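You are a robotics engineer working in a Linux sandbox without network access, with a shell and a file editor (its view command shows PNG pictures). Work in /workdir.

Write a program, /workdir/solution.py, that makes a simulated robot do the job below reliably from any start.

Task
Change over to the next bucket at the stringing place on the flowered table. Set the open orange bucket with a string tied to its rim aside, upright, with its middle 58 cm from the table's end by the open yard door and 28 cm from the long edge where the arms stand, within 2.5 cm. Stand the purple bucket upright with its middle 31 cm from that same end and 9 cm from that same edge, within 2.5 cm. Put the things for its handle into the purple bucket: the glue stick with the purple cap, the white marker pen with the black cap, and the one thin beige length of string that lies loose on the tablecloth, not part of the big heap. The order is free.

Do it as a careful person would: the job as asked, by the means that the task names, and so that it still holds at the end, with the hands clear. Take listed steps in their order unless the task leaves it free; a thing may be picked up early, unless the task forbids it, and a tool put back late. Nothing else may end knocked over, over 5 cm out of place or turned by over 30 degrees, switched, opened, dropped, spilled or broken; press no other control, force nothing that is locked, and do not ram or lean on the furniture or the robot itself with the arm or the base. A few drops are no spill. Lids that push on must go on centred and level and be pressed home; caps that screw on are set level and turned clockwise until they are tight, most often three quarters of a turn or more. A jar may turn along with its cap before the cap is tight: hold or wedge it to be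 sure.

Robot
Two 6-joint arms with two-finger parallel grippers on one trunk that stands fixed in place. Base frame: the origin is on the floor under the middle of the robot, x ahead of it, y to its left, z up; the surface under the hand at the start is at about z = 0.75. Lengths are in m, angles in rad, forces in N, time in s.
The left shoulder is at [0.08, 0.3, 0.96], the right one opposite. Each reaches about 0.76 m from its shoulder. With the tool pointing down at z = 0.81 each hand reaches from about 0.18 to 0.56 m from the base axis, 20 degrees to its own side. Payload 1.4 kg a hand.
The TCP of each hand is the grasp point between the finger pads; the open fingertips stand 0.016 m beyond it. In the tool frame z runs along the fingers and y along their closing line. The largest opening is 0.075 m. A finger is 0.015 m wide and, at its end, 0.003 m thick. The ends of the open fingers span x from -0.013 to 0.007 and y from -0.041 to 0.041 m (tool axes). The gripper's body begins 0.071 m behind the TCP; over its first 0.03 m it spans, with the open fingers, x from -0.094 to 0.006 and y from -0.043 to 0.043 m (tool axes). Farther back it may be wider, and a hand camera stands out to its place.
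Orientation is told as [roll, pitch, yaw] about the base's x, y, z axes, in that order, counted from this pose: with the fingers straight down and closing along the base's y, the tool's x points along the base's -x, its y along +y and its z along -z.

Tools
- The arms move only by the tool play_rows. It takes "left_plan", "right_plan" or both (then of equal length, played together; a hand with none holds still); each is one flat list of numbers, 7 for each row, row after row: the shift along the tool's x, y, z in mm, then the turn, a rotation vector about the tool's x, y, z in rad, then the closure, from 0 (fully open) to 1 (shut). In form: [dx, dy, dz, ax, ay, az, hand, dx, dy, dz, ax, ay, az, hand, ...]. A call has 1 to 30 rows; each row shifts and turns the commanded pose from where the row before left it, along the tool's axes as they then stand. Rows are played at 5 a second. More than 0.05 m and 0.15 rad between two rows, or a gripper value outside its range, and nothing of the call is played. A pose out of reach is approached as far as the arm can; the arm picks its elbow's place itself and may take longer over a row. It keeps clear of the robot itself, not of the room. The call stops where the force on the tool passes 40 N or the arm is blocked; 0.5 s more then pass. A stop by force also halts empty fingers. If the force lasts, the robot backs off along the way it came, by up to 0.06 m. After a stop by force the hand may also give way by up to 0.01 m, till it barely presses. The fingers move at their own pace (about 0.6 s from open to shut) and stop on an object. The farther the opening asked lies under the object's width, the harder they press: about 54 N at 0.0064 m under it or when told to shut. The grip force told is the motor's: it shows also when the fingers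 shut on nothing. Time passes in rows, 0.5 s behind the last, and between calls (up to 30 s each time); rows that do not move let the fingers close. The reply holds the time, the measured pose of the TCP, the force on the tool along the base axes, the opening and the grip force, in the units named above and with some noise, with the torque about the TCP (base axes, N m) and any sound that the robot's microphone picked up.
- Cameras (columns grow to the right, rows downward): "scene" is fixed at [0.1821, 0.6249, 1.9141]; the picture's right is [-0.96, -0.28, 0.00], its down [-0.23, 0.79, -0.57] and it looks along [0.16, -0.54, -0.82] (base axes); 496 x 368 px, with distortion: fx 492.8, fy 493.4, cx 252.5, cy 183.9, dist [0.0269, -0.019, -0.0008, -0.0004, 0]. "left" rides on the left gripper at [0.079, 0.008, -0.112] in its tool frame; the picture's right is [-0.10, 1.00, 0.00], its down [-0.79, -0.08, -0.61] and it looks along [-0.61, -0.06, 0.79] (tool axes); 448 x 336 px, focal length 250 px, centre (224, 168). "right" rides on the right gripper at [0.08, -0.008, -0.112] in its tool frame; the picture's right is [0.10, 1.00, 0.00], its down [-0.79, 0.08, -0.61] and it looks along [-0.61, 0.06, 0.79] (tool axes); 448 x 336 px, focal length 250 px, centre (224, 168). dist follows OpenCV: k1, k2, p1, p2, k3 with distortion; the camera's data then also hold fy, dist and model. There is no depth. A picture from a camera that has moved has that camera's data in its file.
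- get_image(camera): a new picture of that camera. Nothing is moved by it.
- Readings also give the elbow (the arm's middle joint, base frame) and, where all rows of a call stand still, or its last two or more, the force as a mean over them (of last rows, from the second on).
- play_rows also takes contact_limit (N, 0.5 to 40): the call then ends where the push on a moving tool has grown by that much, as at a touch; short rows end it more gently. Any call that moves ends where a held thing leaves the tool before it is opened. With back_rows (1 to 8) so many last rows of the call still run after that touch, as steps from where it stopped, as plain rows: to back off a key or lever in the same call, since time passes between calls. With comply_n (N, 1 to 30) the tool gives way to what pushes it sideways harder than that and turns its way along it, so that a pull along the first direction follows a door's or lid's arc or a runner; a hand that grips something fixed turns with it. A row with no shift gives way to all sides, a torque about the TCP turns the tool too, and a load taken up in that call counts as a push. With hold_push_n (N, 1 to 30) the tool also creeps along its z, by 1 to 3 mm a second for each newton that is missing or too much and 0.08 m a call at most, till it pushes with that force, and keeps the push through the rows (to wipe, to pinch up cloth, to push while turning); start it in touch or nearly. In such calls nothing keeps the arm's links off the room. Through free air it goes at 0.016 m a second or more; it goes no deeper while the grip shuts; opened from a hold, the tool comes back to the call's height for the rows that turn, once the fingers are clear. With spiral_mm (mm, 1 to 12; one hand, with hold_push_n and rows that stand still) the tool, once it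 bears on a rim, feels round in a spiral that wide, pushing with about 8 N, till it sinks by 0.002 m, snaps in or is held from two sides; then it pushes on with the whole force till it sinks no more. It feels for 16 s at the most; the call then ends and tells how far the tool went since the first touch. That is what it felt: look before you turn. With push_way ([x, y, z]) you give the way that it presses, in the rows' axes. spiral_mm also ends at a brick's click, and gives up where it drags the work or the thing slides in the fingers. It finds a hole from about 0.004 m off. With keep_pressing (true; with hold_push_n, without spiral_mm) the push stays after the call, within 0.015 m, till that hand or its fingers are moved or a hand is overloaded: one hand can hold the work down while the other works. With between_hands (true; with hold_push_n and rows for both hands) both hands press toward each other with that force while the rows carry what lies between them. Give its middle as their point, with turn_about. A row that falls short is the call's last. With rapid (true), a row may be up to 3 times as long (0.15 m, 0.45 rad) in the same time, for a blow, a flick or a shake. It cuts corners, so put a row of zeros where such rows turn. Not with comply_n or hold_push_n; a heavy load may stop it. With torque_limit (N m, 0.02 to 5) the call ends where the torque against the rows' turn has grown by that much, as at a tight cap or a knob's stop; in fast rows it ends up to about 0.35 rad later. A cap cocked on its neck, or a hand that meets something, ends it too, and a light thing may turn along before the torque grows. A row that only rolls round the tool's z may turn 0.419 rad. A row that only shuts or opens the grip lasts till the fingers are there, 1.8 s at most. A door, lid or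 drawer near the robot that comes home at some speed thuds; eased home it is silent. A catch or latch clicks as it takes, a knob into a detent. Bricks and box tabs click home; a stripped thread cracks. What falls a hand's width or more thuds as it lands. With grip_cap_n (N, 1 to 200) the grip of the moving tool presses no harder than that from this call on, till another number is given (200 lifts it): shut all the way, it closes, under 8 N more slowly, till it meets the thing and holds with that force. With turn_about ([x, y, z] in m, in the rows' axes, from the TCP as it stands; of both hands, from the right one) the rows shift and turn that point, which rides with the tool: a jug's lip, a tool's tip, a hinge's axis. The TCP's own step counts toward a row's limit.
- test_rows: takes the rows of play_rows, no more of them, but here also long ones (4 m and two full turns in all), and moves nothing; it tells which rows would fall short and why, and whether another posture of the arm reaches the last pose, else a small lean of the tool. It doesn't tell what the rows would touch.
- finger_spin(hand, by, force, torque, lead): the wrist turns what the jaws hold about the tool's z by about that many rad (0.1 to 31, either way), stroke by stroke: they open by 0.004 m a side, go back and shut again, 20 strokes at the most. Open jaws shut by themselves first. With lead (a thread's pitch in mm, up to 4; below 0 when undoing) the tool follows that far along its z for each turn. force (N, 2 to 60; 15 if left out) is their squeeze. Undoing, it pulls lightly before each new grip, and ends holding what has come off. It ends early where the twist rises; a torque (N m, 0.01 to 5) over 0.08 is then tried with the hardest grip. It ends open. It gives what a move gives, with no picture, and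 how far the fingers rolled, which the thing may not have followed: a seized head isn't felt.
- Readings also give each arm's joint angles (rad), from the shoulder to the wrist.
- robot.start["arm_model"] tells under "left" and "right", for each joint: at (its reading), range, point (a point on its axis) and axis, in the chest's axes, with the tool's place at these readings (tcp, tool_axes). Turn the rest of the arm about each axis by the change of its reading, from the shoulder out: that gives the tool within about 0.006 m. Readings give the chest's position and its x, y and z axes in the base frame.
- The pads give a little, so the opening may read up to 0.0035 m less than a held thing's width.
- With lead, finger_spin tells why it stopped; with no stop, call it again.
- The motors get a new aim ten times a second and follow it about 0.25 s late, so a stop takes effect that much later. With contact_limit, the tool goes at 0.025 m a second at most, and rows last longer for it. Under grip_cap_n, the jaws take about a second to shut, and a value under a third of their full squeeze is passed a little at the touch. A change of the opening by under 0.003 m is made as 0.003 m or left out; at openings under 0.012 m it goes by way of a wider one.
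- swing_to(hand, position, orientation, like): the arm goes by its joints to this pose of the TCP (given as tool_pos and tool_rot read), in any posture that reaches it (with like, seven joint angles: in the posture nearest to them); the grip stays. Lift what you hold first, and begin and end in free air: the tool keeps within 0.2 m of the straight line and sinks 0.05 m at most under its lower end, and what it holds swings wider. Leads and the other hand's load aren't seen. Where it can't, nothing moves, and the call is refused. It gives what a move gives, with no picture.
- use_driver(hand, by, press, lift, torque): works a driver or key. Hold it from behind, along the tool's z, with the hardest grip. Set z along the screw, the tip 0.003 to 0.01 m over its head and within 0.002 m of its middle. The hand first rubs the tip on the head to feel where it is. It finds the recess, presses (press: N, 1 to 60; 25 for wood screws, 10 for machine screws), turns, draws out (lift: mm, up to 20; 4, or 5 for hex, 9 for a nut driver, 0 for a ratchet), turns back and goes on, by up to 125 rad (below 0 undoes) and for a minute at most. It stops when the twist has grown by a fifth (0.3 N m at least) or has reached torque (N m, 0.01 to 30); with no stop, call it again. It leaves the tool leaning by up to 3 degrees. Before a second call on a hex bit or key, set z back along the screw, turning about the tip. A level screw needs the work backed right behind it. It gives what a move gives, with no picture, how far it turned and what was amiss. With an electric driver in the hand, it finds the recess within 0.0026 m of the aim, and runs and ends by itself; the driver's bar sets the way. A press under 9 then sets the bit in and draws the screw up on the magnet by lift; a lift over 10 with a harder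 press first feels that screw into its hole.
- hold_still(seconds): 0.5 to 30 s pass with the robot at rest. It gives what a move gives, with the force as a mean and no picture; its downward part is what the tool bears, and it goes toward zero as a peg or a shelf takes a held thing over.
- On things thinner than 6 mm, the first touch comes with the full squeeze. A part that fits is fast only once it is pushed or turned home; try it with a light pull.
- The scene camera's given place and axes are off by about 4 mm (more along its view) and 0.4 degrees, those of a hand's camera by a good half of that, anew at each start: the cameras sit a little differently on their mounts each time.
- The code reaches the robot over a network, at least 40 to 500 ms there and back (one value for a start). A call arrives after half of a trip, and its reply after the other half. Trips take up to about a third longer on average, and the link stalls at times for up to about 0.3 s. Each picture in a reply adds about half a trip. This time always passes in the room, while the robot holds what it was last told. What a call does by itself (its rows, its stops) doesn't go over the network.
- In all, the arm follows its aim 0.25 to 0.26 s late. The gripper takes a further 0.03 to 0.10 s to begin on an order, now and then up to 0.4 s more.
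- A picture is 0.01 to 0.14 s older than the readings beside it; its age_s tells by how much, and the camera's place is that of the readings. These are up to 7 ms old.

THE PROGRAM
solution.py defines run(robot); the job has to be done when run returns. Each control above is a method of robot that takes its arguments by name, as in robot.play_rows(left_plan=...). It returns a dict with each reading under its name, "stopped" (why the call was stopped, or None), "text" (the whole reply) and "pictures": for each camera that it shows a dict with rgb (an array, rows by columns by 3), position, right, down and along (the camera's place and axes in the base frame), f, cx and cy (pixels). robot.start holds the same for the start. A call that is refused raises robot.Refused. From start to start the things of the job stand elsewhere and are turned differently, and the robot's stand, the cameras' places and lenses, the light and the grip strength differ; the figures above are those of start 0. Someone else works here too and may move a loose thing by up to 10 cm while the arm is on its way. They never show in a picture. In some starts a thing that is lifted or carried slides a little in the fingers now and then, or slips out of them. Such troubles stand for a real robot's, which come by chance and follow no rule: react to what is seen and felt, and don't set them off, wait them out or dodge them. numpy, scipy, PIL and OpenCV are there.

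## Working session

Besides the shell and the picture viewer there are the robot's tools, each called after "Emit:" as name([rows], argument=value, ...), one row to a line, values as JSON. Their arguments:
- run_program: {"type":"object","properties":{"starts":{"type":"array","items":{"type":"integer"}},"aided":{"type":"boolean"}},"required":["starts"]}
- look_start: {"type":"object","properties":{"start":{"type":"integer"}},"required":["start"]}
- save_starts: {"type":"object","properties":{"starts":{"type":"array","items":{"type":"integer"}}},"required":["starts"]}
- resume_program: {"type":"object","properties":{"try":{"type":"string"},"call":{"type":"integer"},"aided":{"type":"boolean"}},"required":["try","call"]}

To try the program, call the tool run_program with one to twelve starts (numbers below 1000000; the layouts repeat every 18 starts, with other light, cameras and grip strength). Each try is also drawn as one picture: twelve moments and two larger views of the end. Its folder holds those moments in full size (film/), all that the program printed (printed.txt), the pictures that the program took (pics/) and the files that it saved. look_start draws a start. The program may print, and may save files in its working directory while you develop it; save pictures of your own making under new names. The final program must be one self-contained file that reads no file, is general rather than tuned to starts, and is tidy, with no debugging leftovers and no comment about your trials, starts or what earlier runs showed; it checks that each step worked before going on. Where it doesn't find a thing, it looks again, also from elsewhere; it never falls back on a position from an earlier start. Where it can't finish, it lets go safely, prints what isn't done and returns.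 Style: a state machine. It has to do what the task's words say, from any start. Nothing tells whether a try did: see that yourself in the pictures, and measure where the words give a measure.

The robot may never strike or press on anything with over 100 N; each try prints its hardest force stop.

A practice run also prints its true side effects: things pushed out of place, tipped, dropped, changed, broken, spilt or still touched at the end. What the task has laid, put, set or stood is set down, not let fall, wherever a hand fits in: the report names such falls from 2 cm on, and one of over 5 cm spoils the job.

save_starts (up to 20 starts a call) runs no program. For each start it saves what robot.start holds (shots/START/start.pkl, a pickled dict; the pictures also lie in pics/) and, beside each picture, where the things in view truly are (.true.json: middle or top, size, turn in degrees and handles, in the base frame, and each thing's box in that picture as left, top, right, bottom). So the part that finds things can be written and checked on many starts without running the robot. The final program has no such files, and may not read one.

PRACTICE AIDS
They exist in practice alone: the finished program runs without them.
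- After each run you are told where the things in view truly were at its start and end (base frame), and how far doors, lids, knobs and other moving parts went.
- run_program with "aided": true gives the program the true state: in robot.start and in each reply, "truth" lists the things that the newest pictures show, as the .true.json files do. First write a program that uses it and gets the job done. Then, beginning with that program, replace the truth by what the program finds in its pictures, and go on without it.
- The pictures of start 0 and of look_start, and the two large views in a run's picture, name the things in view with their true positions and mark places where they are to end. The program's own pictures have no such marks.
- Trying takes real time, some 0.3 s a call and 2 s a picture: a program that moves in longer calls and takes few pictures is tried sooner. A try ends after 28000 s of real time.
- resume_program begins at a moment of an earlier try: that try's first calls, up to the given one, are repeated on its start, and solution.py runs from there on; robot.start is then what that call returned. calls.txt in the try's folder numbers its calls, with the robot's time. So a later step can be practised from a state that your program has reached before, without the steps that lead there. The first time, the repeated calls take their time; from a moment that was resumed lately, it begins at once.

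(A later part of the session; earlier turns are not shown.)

Emit:
run_program(starts=[736,737,738,739,740,741,742,743,744,745,746,747])

```text
start 736: the program ran to its end; ended at 462 s after 269 calls; force stops 0; side effects: none; picture: runs/053_start736/film.png
truly, at the start (base frame, m): paper bucket with a string middle [0.415, -0.09, 0.826], turned -66.0 degrees; work table top [0.6, -0.29, 0.75], turned -90.0 degrees; paper bucket middle [0.59, -0.05, 0.825], turned -90.0 degrees; glue stick middle [0.359, -0.276, 0.798], turned -110.0 degrees; marker pen middle [0.37, -0.23, 0.759], turned 0.0 degrees; stray string middle [0.387, 0.221, 0.751]; bundle string middle [0.443, -0.377, 0.779]; bundle string middle [0.451, -0.373, 0.78]; bundle string middle [0.448, -0.376, 0.78]; bundle string middle [0.459, -0.366, 0.779]; bundle string middle [0.455, -0.374, 0.781]; bundle string middle [0.454, -0.372, 0.779]; string offcut middle [0.443, -0.326, 0.755]; bundle string middle [0.451, -0.377, 0.779]; bundle string middle [0.461, -0.368, 0.779]; bundle string middle [0.441, -0.382, 0.778]
truly, at the end (base frame, m): paper bucket with a string middle [0.581, -0.238, 0.826], turned -90.0 degrees; paper bucket middle [0.388, 0.028, 0.825], turned -71.0 degrees; glue stick middle [0.351, 0.034, 0.807], turned -36.0 degrees; marker pen middle [0.391, 0.028, 0.78], turned 61.0 degrees; stray string middle [0.352, 0.043, 0.76]; string offcut middle [0.362, -0.503, 0.782]; string offcut middle [0.376, -0.413, 0.766]; long loose string middle [0.452, -0.514, 0.803]; string heap middle [0.454, -0.512, 0.773]; bundle string middle [0.445, -0.385, 0.78]; bundle string middle [0.441, -0.382, 0.778]; bundle string middle [0.447, -0.385, 0.779];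 bundle string middle [0.447, -0.383, 0.78]; bundle string middle [0.443, -0.377, 0.779]; bundle string middle [0.448, -0.376, 0.78]; bundle string middle [0.451, -0.377, 0.779]
The job is done.

start 737: the program ran to its end; ended at 448 s after 254 calls; force stops 0; side effects: none; picture: runs/053_start737/film.png
truly, at the start (base frame, m): paper bucket with a string middle [0.415, -0.04, 0.826], turned -66.0 degrees; work table top [0.6, -0.24, 0.75], turned -90.0 degrees; paper bucket middle [0.59, 0.0, 0.825], turned -90.0 degrees; glue stick middle [0.368, -0.291, 0.798], turned 14.0 degrees; marker pen middle [0.37, -0.18, 0.759], turned 0.0 degrees; stray string middle [0.387, 0.271, 0.751]; bundle string middle [0.443, -0.327, 0.779]; bundle string middle [0.448, -0.326, 0.78]; bundle string middle [0.451, -0.323, 0.78]; bundle string middle [0.441, -0.332, 0.778]; bundle string middle [0.445, -0.335, 0.78]; bundle string middle [0.447, -0.333, 0.78]; bundle string middle [0.451, -0.327, 0.779]; bundle string middle [0.455, -0.324, 0.781]; bundle string middle [0.449, -0.326, 0.777]; bundle string middle [0.447, -0.335, 0.779]
truly, at the end (base frame, m): paper bucket with a string middle [0.579, -0.179, 0.826], turned -91.0 degrees; work table top [0.6, -0.24, 0.75], turned -90.0 degrees; paper bucket middle [0.388, 0.083, 0.825], turned -66.0 degrees; glue stick middle [0.377, 0.055, 0.807], turned 168.0 degrees; marker pen middle [0.389, 0.082, 0.779], turned 3.0 degrees; stray string middle [0.427, 0.082, 0.76]; string offcut middle [0.362, -0.453, 0.782]; long loose string middle [0.452, -0.464, 0.803]; string offcut middle [0.376, -0.363, 0.766]; string heap middle [0.454, -0.462, 0.773]; bundle string middle [0.445, -0.335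, 0.78]; bundle string middle [0.441, -0.332, 0.778]; bundle string middle [0.447, -0.335, 0.779]; bundle string middle [0.447, -0.333, 0.78]; bundle string middle [0.443, -0.327, 0.779]; bundle string middle [0.448, -0.326, 0.78]
CARRY_ITEM: the left arm was stopped: stopped in row 6 (left hand): the held thing left the tool; the commanded pose is now the measured one
The job is done.

start 738: the program ran to its end; ended at 490 s after 239 calls; force stops 0; side effects: none; picture: runs/053_start738/film.png
truly, at the start (base frame, m): paper bucket with a string middle [0.4, -0.092, 0.826], turned -94.0 degrees; work table top [0.6, -0.29, 0.75], turned -90.0 degrees; paper bucket middle [0.59, -0.05, 0.825], turned -90.0 degrees; glue stick middle [0.374, -0.281, 0.798], turned 112.0 degrees; marker pen middle [0.37, -0.23, 0.759], turned 0.0 degrees; stray string middle [0.387, 0.221, 0.751]; bundle string middle [0.451, -0.373, 0.78]; bundle string middle [0.443, -0.377, 0.779]; bundle string middle [0.448, -0.376, 0.78]; bundle string middle [0.459, -0.366, 0.779]; bundle string middle [0.455, -0.374, 0.781]; bundle string middle [0.454, -0.372, 0.779]; string offcut middle [0.443, -0.326, 0.755]; bundle string middle [0.461, -0.368, 0.779]; bundle string middle [0.451, -0.377, 0.779]; bundle string middle [0.455, -0.371, 0.777]
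truly, at the end (base frame, m): paper bucket with a string middle [0.586, -0.249, 0.826], turned -125.0 degrees; paper bucket middle [0.395, 0.032, 0.825], turned -69.0 degrees; glue stick middle [0.405, -0.004, 0.807], turned 111.0 degrees; marker pen middle [0.394, 0.031, 0.779], turned 13.0 degrees; stray string middle [0.365, 0.04, 0.759]; string offcut middle [0.362, -0.503, 0.782]; string offcut middle [0.376, -0.413, 0.766]; long loose string middle [0.452, -0.514, 0.803]; string heap middle [0.454, -0.512, 0.773]; bundle string middle [0.445, -0.385, 0.78]; bundle string middle [0.441, -0.382, 0.778]; bundle string middle [0.447, -0.385, 0.779]; bundle string middle [0.447, -0.383, 0.78]; bundle string middle [0.443, -0.377, 0.779]; bundle string middle [0.448, -0.376, 0.78]; bundle string middle [0.451, -0.377, 0.779]
GRIP_ITEM: the fingers met something above the marker pen
GRIP_ITEM: the fingers met something above the marker pen
The job is done.

start 739: the program ran to its end; ended at 391 s after 225 calls; force stops 0; side effects: none; picture: runs/053_start739/film.png
truly, at the start (base frame, m): paper bucket with a string middle [0.295, 0.01, 0.826], turned 177.0 degrees; work table top [0.5, -0.19, 0.75], turned -90.0 degrees; paper bucket middle [0.49, 0.05, 0.825], turned -90.0 degrees; glue stick middle [0.263, -0.231, 0.798], turned 174.0 degrees; marker pen middle [0.27, -0.13, 0.759], turned 0.0 degrees; stray string middle [0.287, 0.321, 0.751]; string offcut middle [0.401, -0.31, 0.791]; bundle string middle [0.355, -0.274, 0.781]; bundle string middle [0.359, -0.271, 0.779]; bundle string middle [0.361, -0.268, 0.779]; bundle string middle [0.351, -0.277, 0.779]; bundle string middle [0.351, -0.273, 0.78]; bundle string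 middle [0.347, -0.283, 0.78]; bundle string middle [0.359, -0.266, 0.779]; bundle string middle [0.364, -0.266, 0.777]; bundle string middle [0.353, -0.277, 0.778]
truly, at the end (base frame, m): paper bucket with a string middle [0.477, -0.143, 0.826], turned 146.0 degrees; paper bucket middle [0.292, 0.126, 0.825], turned -68.0 degrees; glue stick middle [0.266, 0.1, 0.807], turned -64.0 degrees; marker pen middle [0.293, 0.125, 0.779], turned -1.0 degrees; stray string middle [0.31, 0.155, 0.759]; string offcut middle [0.262, -0.403, 0.782]; long loose string middle [0.352, -0.414, 0.803]; string heap middle [0.354, -0.412, 0.773]; string offcut middle [0.276, -0.313, 0.766]; bundle string middle [0.345, -0.285, 0.78]; string offcut middle [0.401, -0.31, 0.791]; tumbler middle [0.29, -0.73, 0.796], turned -90.0 degrees; bundle string middle [0.347, -0.285, 0.779]; bundle string middle [0.347, -0.283, 0.78]; bundle string middle [0.341, -0.282, 0.778]; bundle string middle [0.343, -0.277, 0.779]
The job is done.

start 740: the program ran to its end; ended at 420 s after 205 calls; force stops 0; side effects: none; picture: runs/053_start740/film.png
truly, at the start (base frame, m): paper bucket with a string middle [0.415, -0.04, 0.826], turned -66.0 degrees; work table top [0.6, -0.24, 0.75], turned -90.0 degrees; paper bucket middle [0.59, 0.0, 0.825], turned -90.0 degrees; glue stick middle [0.355, -0.25, 0.798], turned -126.0 degrees; marker pen middle [0.37, -0.18, 0.759], turned 0.0 degrees; stray string middle [0.387, 0.271, 0.751]; bundle string middle [0.443, -0.327, 0.779]; bundle string middle [0.448, -0.326, 0.78]; bundle string middle [0.441, -0.332, 0.778]; bundle string middle [0.451, -0.323, 0.78]; bundle string middle [0.445, -0.335, 0.78];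 bundle string middle [0.447, -0.333, 0.78]; bundle string middle [0.451, -0.327, 0.779]; bundle string middle [0.455, -0.324, 0.781]; bundle string middle [0.447, -0.335, 0.779]; bundle string middle [0.449, -0.326, 0.777]
truly, at the end (base frame, m): paper bucket with a string middle [0.581, -0.186, 0.826], turned -91.0 degrees; work table top [0.6, -0.24, 0.75], turned -90.0 degrees; paper bucket middle [0.396, 0.086, 0.825], turned -66.0 degrees; glue stick middle [0.357, 0.095, 0.808], turned -62.0 degrees; marker pen middle [0.392, 0.056, 0.816], turned 73.0 degrees; stray string middle [0.352, 0.087, 0.76]; string offcut middle [0.362, -0.453, 0.782]; long loose string middle [0.452, -0.464, 0.803]; string offcut middle [0.376, -0.363, 0.766]; string heap middle [0.454, -0.462, 0.773]; bundle string middle [0.445, -0.335, 0.78]; bundle string middle [0.441, -0.332, 0.778]; bundle string middle [0.447, -0.335, 0.779]; bundle string middle [0.447, -0.333, 0.78]; bundle string middle [0.443, -0.327, 0.779]; bundle string middle [0.448, -0.326, 0.78]
The job is done.

start 741: the program ran to its end; ended at 440 s after 253 calls; force stops 0; side effects: none; picture: runs/053_start741/film.png
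truly, at the start (base frame, m): paper bucket with a string middle [0.315, 0.01, 0.826], turned -66.0 degrees; work table top [0.5, -0.19, 0.75], turned -90.0 degrees; paper bucket middle [0.49, 0.05, 0.825], turned -90.0 degrees; glue stick middle [0.282, -0.235, 0.798], turned 49.0 degrees; marker pen middle [0.27, -0.13, 0.759], turned 0.0 degrees; stray string middle [0.287, 0.321, 0.751]; string offcut middle [0.401, -0.31, 0.791]; bundle string middle [0.355, -0.274, 0.781]; bundle string middle [0.359, -0.271, 0.779]; bundle string middle [0.361, -0.268, 0.779]; bundle string middle [0.359, -0.266, 0.779]; bundle string middle [0.364, -0.266, 0.777]; bundle string middle [0.351, -0.277, 0.779]; bundle string middle [0.351, -0.273, 0.78]; bundle string middle [0.353, -0.277, 0.778]; bundle string middle [0.347, -0.283, 0.78]
truly, at the end (base frame, m): paper bucket with a string middle [0.484, -0.144, 0.826], turned -89.0 degrees; paper bucket middle [0.293, 0.131, 0.825], turned -67.0 degrees; glue stick middle [0.284, 0.097, 0.807], turned 178.0 degrees; marker pen middle [0.295, 0.128, 0.78], turned 18.0 degrees; stray string middle [0.305, 0.158, 0.76]; string offcut middle [0.262, -0.403, 0.782]; long loose string middle [0.352, -0.414, 0.803]; string heap middle [0.354, -0.412, 0.773]; string offcut middle [0.276, -0.313, 0.766]; tumbler middle [0.29, -0.73, 0.796], turned -90.0 degrees; bundle string middle [0.345, -0.285, 0.78]; bundle string middle [0.347, -0.285, 0.779]; string offcut middle [0.401, -0.31, 0.791]; bundle string middle [0.341, -0.282, 0.778]; bundle string middle [0.347, -0.283, 0.78]; bundle string middle [0.343, -0.277, 0.779]
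The job is done.

start 742: the program ran to its end; ended at 413 s after 214 calls; force stops 0; side effects: none; picture: runs/053_start742/film.png
truly, at the start (base frame, m): paper bucket with a string middle [0.415, 0.01, 0.826], turned -66.0 degrees; work table top [0.6, -0.19, 0.75], turned -90.0 degrees; paper bucket middle [0.59, 0.05, 0.825], turned -90.0 degrees; glue stick middle [0.379, -0.171, 0.798], turned -123.0 degrees; marker pen middle [0.37, -0.13, 0.759], turned 0.0 degrees; stray string middle [0.387, 0.321, 0.751]; bundle string middle [0.445, -0.285, 0.78]; bundle string middle [0.441, -0.282, 0.778]; bundle string middle [0.447, -0.283, 0.78]; bundle string middle [0.443, -0.277, 0.779]; bundle string middle [0.447, -0.285, 0.779]; bundle string middle [0.448, -0.276, 0.78]; bundle string middle [0.451, -0.277, 0.779]; bundle string middle [0.451, -0.273, 0.78]; bundle string middle [0.449, -0.276, 0.777]; string offcut middle [0.376, -0.313, 0.766]
truly, at the end (base frame, m): paper bucket with a string middle [0.58, -0.14, 0.826], turned -91.0 degrees; paper bucket middle [0.39, 0.131, 0.825], turned -91.0 degrees; glue stick middle [0.363, 0.122, 0.807], turned -27.0 degrees; marker pen middle [0.394, 0.13, 0.781], turned 87.0 degrees; stray string middle [0.378, 0.167, 0.759]; string offcut middle [0.362, -0.403, 0.782]; long loose string middle [0.452, -0.414, 0.803]; string heap middle [0.454, -0.412, 0.773]; string offcut middle [0.376, -0.313, 0.766]; tumbler middle [0.39, -0.73, 0.796], turned -90.0 degrees; bundle string middle [0.445, -0.285, 0.78]; bundle string middle [0.441, -0.282, 0.778]; bundle string middle [0.447, -0.285, 0.779]; bundle string middle [0.443, -0.277, 0.779]; bundle string middle [0.448,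 -0.276, 0.78]; bundle string middle [0.451, -0.273, 0.78]
The job is done.

start 743: the program ran to its end; ended at 416 s after 239 calls; force stops 0; side effects: none; picture: runs/053_start743/film.png
truly, at the start (base frame, m): paper bucket with a string middle [0.365, -0.04, 0.826], turned -66.0 degrees; work table top [0.55, -0.24, 0.75], turned -90.0 degrees; paper bucket middle [0.54, 0.0, 0.825], turned -90.0 degrees; glue stick middle [0.33, -0.251, 0.798], turned -29.0 degrees; marker pen middle [0.32, -0.18, 0.759], turned 0.0 degrees; stray string middle [0.337, 0.271, 0.751]; bundle string middle [0.405, -0.324, 0.781]; bundle string middle [0.401, -0.323, 0.78]; bundle string middle [0.398, -0.326, 0.78]; bundle string middle [0.409, -0.316, 0.779]; bundle string middle [0.411, -0.318, 0.779]; bundle string middle [0.409, -0.321, 0.779]; bundle string middle [0.404, -0.322, 0.779]; bundle string middle [0.401, -0.327, 0.779]; bundle string middle [0.393, -0.327, 0.779]; bundle string middle [0.397, -0.333, 0.78]
truly, at the end (base frame, m): paper bucket with a string middle [0.532, -0.189, 0.826], turned -95.0 degrees; paper bucket middle [0.34, 0.078, 0.825], turned -68.0 degrees; glue stick middle [0.314, 0.045, 0.807], turned 84.0 degrees; marker pen middle [0.341, 0.077, 0.78], turned -16.0 degrees; stray string middle [0.33, 0.053, 0.759]; string offcut middle [0.312, -0.453, 0.782]; long loose string middle [0.402, -0.464, 0.803]; string heap middle [0.404, -0.462, 0.773]; string offcut middle [0.326, -0.363, 0.766]; bundle string middle [0.395, -0.335, 0.78]; bundle string middle [0.391, -0.332, 0.778]; bundle string middle [0.397, -0.335, 0.779]; bundle string middle [0.397, -0.333, 0.78]; bundle string middle [0.393,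 -0.327, 0.779]; bundle string middle [0.398, -0.326, 0.78]; bundle string middle [0.401, -0.327, 0.779]
The job is done.

start 744: the program ran to its end; ended at 499 s after 256 calls; force stops 0; side effects: none; picture: runs/053_start744/film.png
truly, at the start (base frame, m): paper bucket with a string middle [0.387, -0.05, 0.826], turned 102.0 degrees; work table top [0.6, -0.24, 0.75], turned -90.0 degrees; paper bucket middle [0.59, 0.0, 0.825], turned -90.0 degrees; glue stick middle [0.362, -0.227, 0.798], turned 110.0 degrees; marker pen middle [0.37, -0.18, 0.759], turned 0.0 degrees; stray string middle [0.387, 0.271, 0.751]; bundle string middle [0.443, -0.327, 0.779]; bundle string middle [0.448, -0.326, 0.78]; bundle string middle [0.451, -0.323, 0.78]; bundle string middle [0.441, -0.332, 0.778]; bundle string middle [0.445, -0.335, 0.78]; bundle string middle [0.447, -0.333, 0.78]; bundle string middle [0.451, -0.327, 0.779]; bundle string middle [0.455, -0.324, 0.781]; bundle string middle [0.449, -0.326, 0.777]; bundle string middle [0.447, -0.335, 0.779]
truly, at the end (base frame, m): paper bucket with a string middle [0.571, -0.185, 0.826], turned 87.0 degrees; paper bucket middle [0.39, 0.086, 0.825], turned -66.0 degrees; glue stick middle [0.351, 0.091, 0.807], turned 175.0 degrees; marker pen middle [0.394, 0.082, 0.78], turned 57.0 degrees; stray string middle [0.36, 0.09, 0.759]; string offcut middle [0.362, -0.453, 0.782]; long loose string middle [0.452, -0.464, 0.803]; string offcut middle [0.376, -0.363, 0.766]; string heap middle [0.454, -0.462, 0.773]; bundle string middle [0.445, -0.335, 0.78]; bundle string middle [0.441, -0.332, 0.778]; bundle string middle [0.447, -0.335, 0.779]; bundle string middle [0.447, -0.333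, 0.78]; bundle string middle [0.443, -0.327, 0.779]; bundle string middle [0.448, -0.326, 0.78]; bundle string middle [0.451, -0.327, 0.779]
The job is done.

start 745: the program ran to its end; ended at 409 s after 218 calls; force stops 0; side effects: none; picture: runs/053_start745/film.png
truly, at the start (base frame, m): paper bucket with a string middle [0.365, -0.09, 0.826], turned -66.0 degrees; work table top [0.55, -0.29, 0.75], turned -90.0 degrees; paper bucket middle [0.54, -0.05, 0.825], turned -90.0 degrees; glue stick middle [0.307, -0.308, 0.798], turned -134.0 degrees; marker pen middle [0.32, -0.23, 0.759], turned 0.0 degrees; stray string middle [0.337, 0.221, 0.751]; bundle string middle [0.409, -0.366, 0.779]; bundle string middle [0.411, -0.368, 0.779]; bundle string middle [0.414, -0.366, 0.777]; bundle string middle [0.41, -0.367, 0.777]; bundle string middle [0.401, -0.373, 0.78]; bundle string middle [0.409, -0.371, 0.779]; bundle string middle [0.405, -0.374, 0.781]; bundle string middle [0.404, -0.372, 0.779]; string offcut middle [0.411, -0.307, 0.757]; bundle string middle [0.405, -0.371, 0.777]
truly, at the end (base frame, m): paper bucket with a string middle [0.527, -0.238, 0.826], turned -90.0 degrees; work table top [0.55, -0.29, 0.75], turned -90.0 degrees; paper bucket middle [0.34, 0.028, 0.825], turned -67.0 degrees; glue stick middle [0.333, -0.007, 0.807], turned 22.0 degrees; marker pen middle [0.34, 0.023, 0.781], turned -9.0 degrees; stray string middle [0.305, 0.036, 0.759]; string offcut middle [0.312, -0.503, 0.782]; long loose string middle [0.402, -0.514, 0.803]; string offcut middle [0.326, -0.413, 0.766]; string heap middle [0.404, -0.512, 0.773]; bundle string middle [0.395, -0.385, 0.78]; bundle string middle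 [0.391, -0.382, 0.778]; bundle string middle [0.397, -0.385, 0.779]; bundle string middle [0.397, -0.383, 0.78]; bundle string middle [0.393, -0.377, 0.779]; bundle string middle [0.398, -0.376, 0.78]
The job is done.

start 746: the program ran to its end; ended at 413 s after 225 calls; force stops 0; side effects: none; picture: runs/053_start746/film.png
truly, at the start (base frame, m): paper bucket with a string middle [0.346, -0.103, 0.826], turned 177.0 degrees; work table top [0.55, -0.29, 0.75], turned -90.0 degrees; paper bucket middle [0.54, -0.05, 0.825], turned -90.0 degrees; glue stick middle [0.273, -0.318, 0.798], turned 103.0 degrees; marker pen middle [0.32, -0.23, 0.759], turned 0.0 degrees; stray string middle [0.337, 0.221, 0.751]; bundle string middle [0.409, -0.366, 0.779]; bundle string middle [0.411, -0.368, 0.779]; bundle string middle [0.414, -0.366, 0.777]; bundle string middle [0.401, -0.373, 0.78]; bundle string middle [0.41, -0.367, 0.777]; bundle string middle [0.409, -0.371, 0.779]; bundle string middle [0.405, -0.374, 0.781]; string offcut middle [0.411, -0.307, 0.757]; bundle string middle [0.404, -0.372, 0.779]; bundle string middle [0.398, -0.376, 0.78]
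truly, at the end (base frame, m): paper bucket with a string middle [0.528, -0.242, 0.826], turned 150.0 degrees; work table top [0.55, -0.29, 0.75], turned -90.0 degrees; paper bucket middle [0.336, 0.023, 0.825], turned -66.0 degrees; glue stick middle [0.316, -0.021, 0.807], turned 79.0 degrees; marker pen middle [0.336, 0.018, 0.781], turned -8.0 degrees; stray string middle [0.303, 0.03, 0.759]; string offcut middle [0.312, -0.503, 0.782]; long loose string middle [0.402, -0.514, 0.803]; string offcut middle [0.326, -0.413, 0.766]; string heap middle [0.404, -0.512, 0.773]; bundle string middle [0.395, -0.385, 0.78]; bundle string middle [0.391, -0.382, 0.778]; bundle string middle [0.397, -0.385, 0.779]; bundle string middle [0.397, -0.383, 0.78]; bundle string middle [0.393, -0.377, 0.779]; bundle string middle [0.398, -0.376, 0.78]
The job is done.

start 747: the program ran to its end; ended at 396 s after 212 calls; force stops 0; side effects: none; picture: runs/053_start747/film.png
truly, at the start (base frame, m): paper bucket with a string middle [0.365, -0.04, 0.826], turned -66.0 degrees; work table top [0.55, -0.24, 0.75], turned -90.0 degrees; paper bucket middle [0.54, 0.0, 0.825], turned -90.0 degrees; glue stick middle [0.271, -0.281, 0.798], turned 48.0 degrees; marker pen middle [0.32, -0.18, 0.759], turned 0.0 degrees; stray string middle [0.337, 0.271, 0.751]; bundle string middle [0.405, -0.324, 0.781]; bundle string middle [0.401, -0.323, 0.78]; bundle string middle [0.398, -0.326, 0.78]; bundle string middle [0.409, -0.316, 0.779]; bundle string middle [0.411, -0.318, 0.779]; bundle string middle [0.409, -0.321, 0.779]; bundle string middle [0.401, -0.327, 0.779]; bundle string middle [0.404, -0.322, 0.779]; bundle string middle [0.393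, -0.327, 0.779]; bundle string middle [0.397, -0.333, 0.78]
truly, at the end (base frame, m): paper bucket with a string middle [0.529, -0.189, 0.826], turned -95.0 degrees; work table top [0.55, -0.24, 0.75], turned -90.0 degrees; paper bucket middle [0.345, 0.08, 0.825], turned -69.0 degrees; glue stick middle [0.31, 0.062, 0.807], turned 147.0 degrees; marker pen middle [0.346, 0.08, 0.78], turned -19.0 degrees; stray string middle [0.33, 0.064, 0.759]; string offcut middle [0.312, -0.453, 0.782]; long loose string middle [0.402, -0.464, 0.803]; string heap middle [0.404, -0.462, 0.773]; string offcut middle [0.326, -0.363, 0.766]; bundle string middle [0.395, -0.335, 0.78]; bundle string middle [0.391, -0.332, 0.778]; bundle string middle [0.397, -0.335, 0.779]; bundle string middle [0.397, -0.333, 0.78]; bundle string middle [0.393, -0.327, 0.779]; bundle string middle [0.398, -0.326, 0.78]
The job is done.
```

View /workdir/runs/053_start737/film.png

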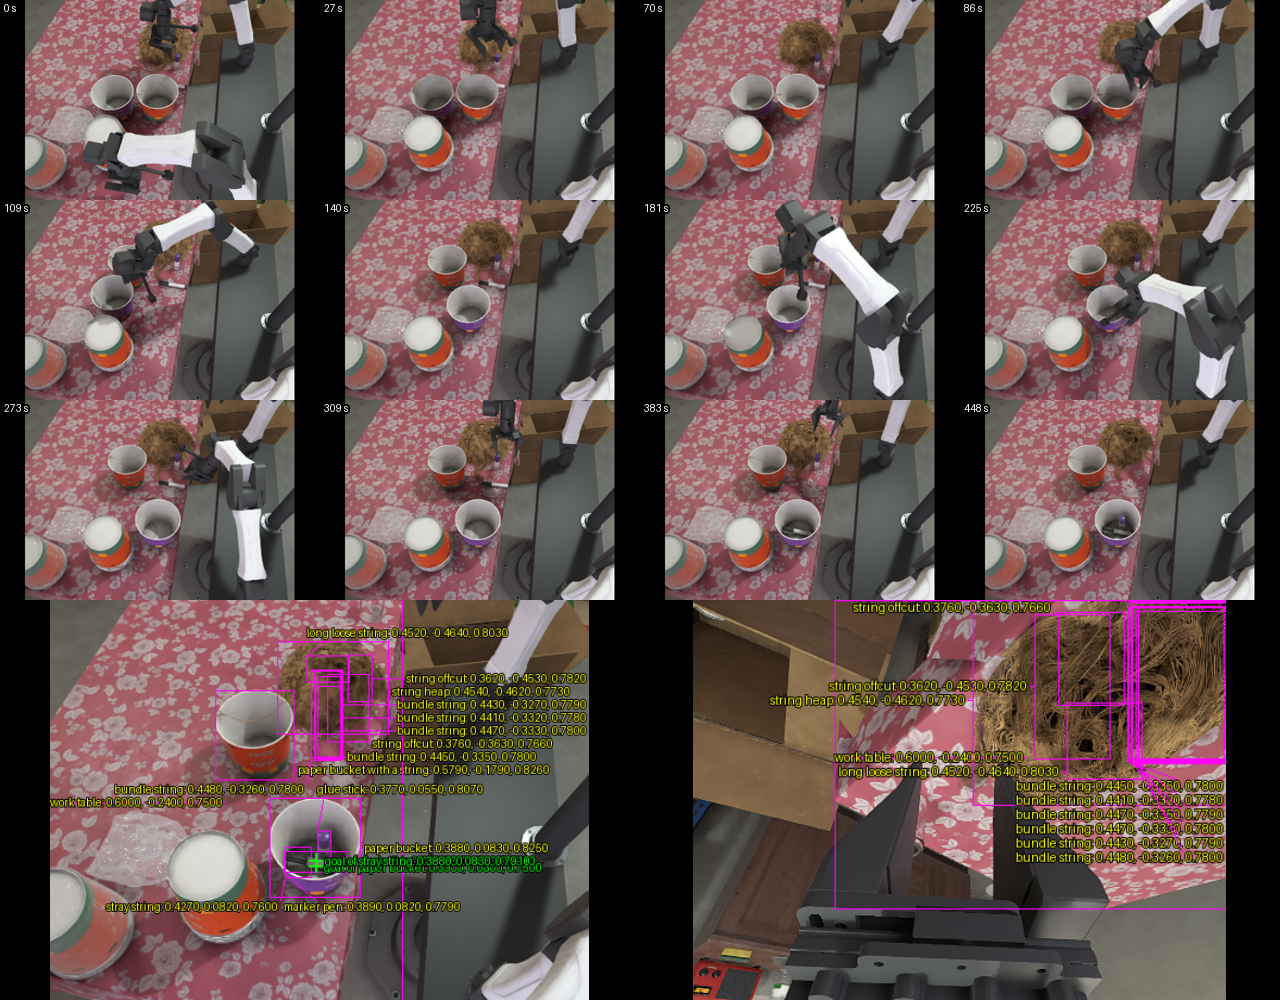

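View /workdir/runs/053_start738/film.png

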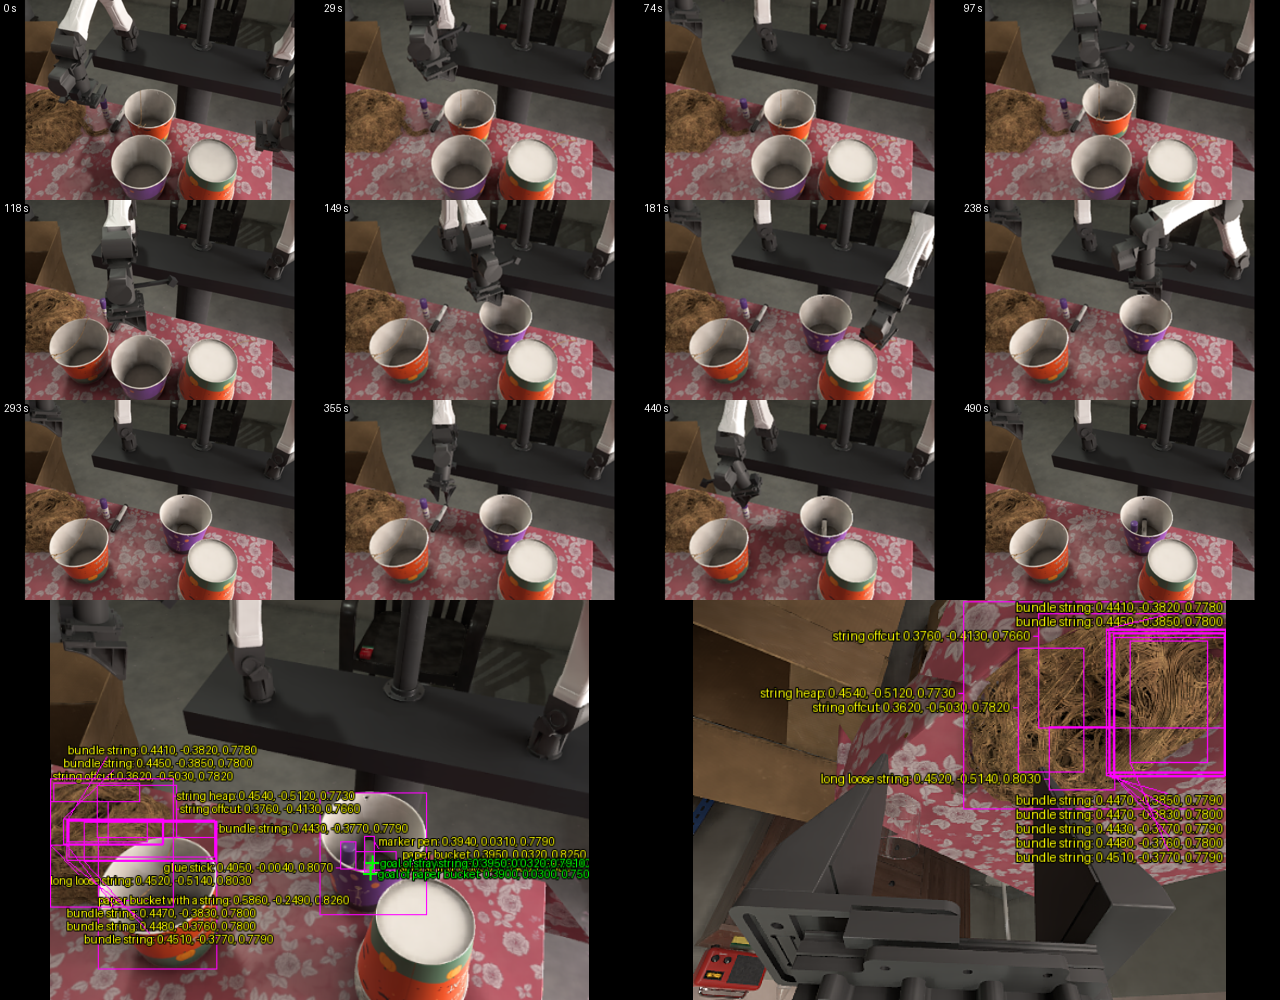

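```bash
cd /workdir && for s in 737 738; do echo == $s; cat runs/053_start$s/printed.txt; ls runs/053_start$s; done; grep -n "left the tool" runs/053_start737/calls.txt | head
```

```text
== 737
CARRY_ITEM: the left arm was stopped: stopped in row 6 (left hand): the held thing left the tool; the commanded pose is now the measured one
The job is done.
calls.txt
film
film.png
pics
printed.txt
solution.py
== 738
GRIP_ITEM: the fingers met something above the marker pen
GRIP_ITEM: the fingers met something above the marker pen
The job is done.
calls.txt
film
film.png
pics
printed.txt
solution.py
```

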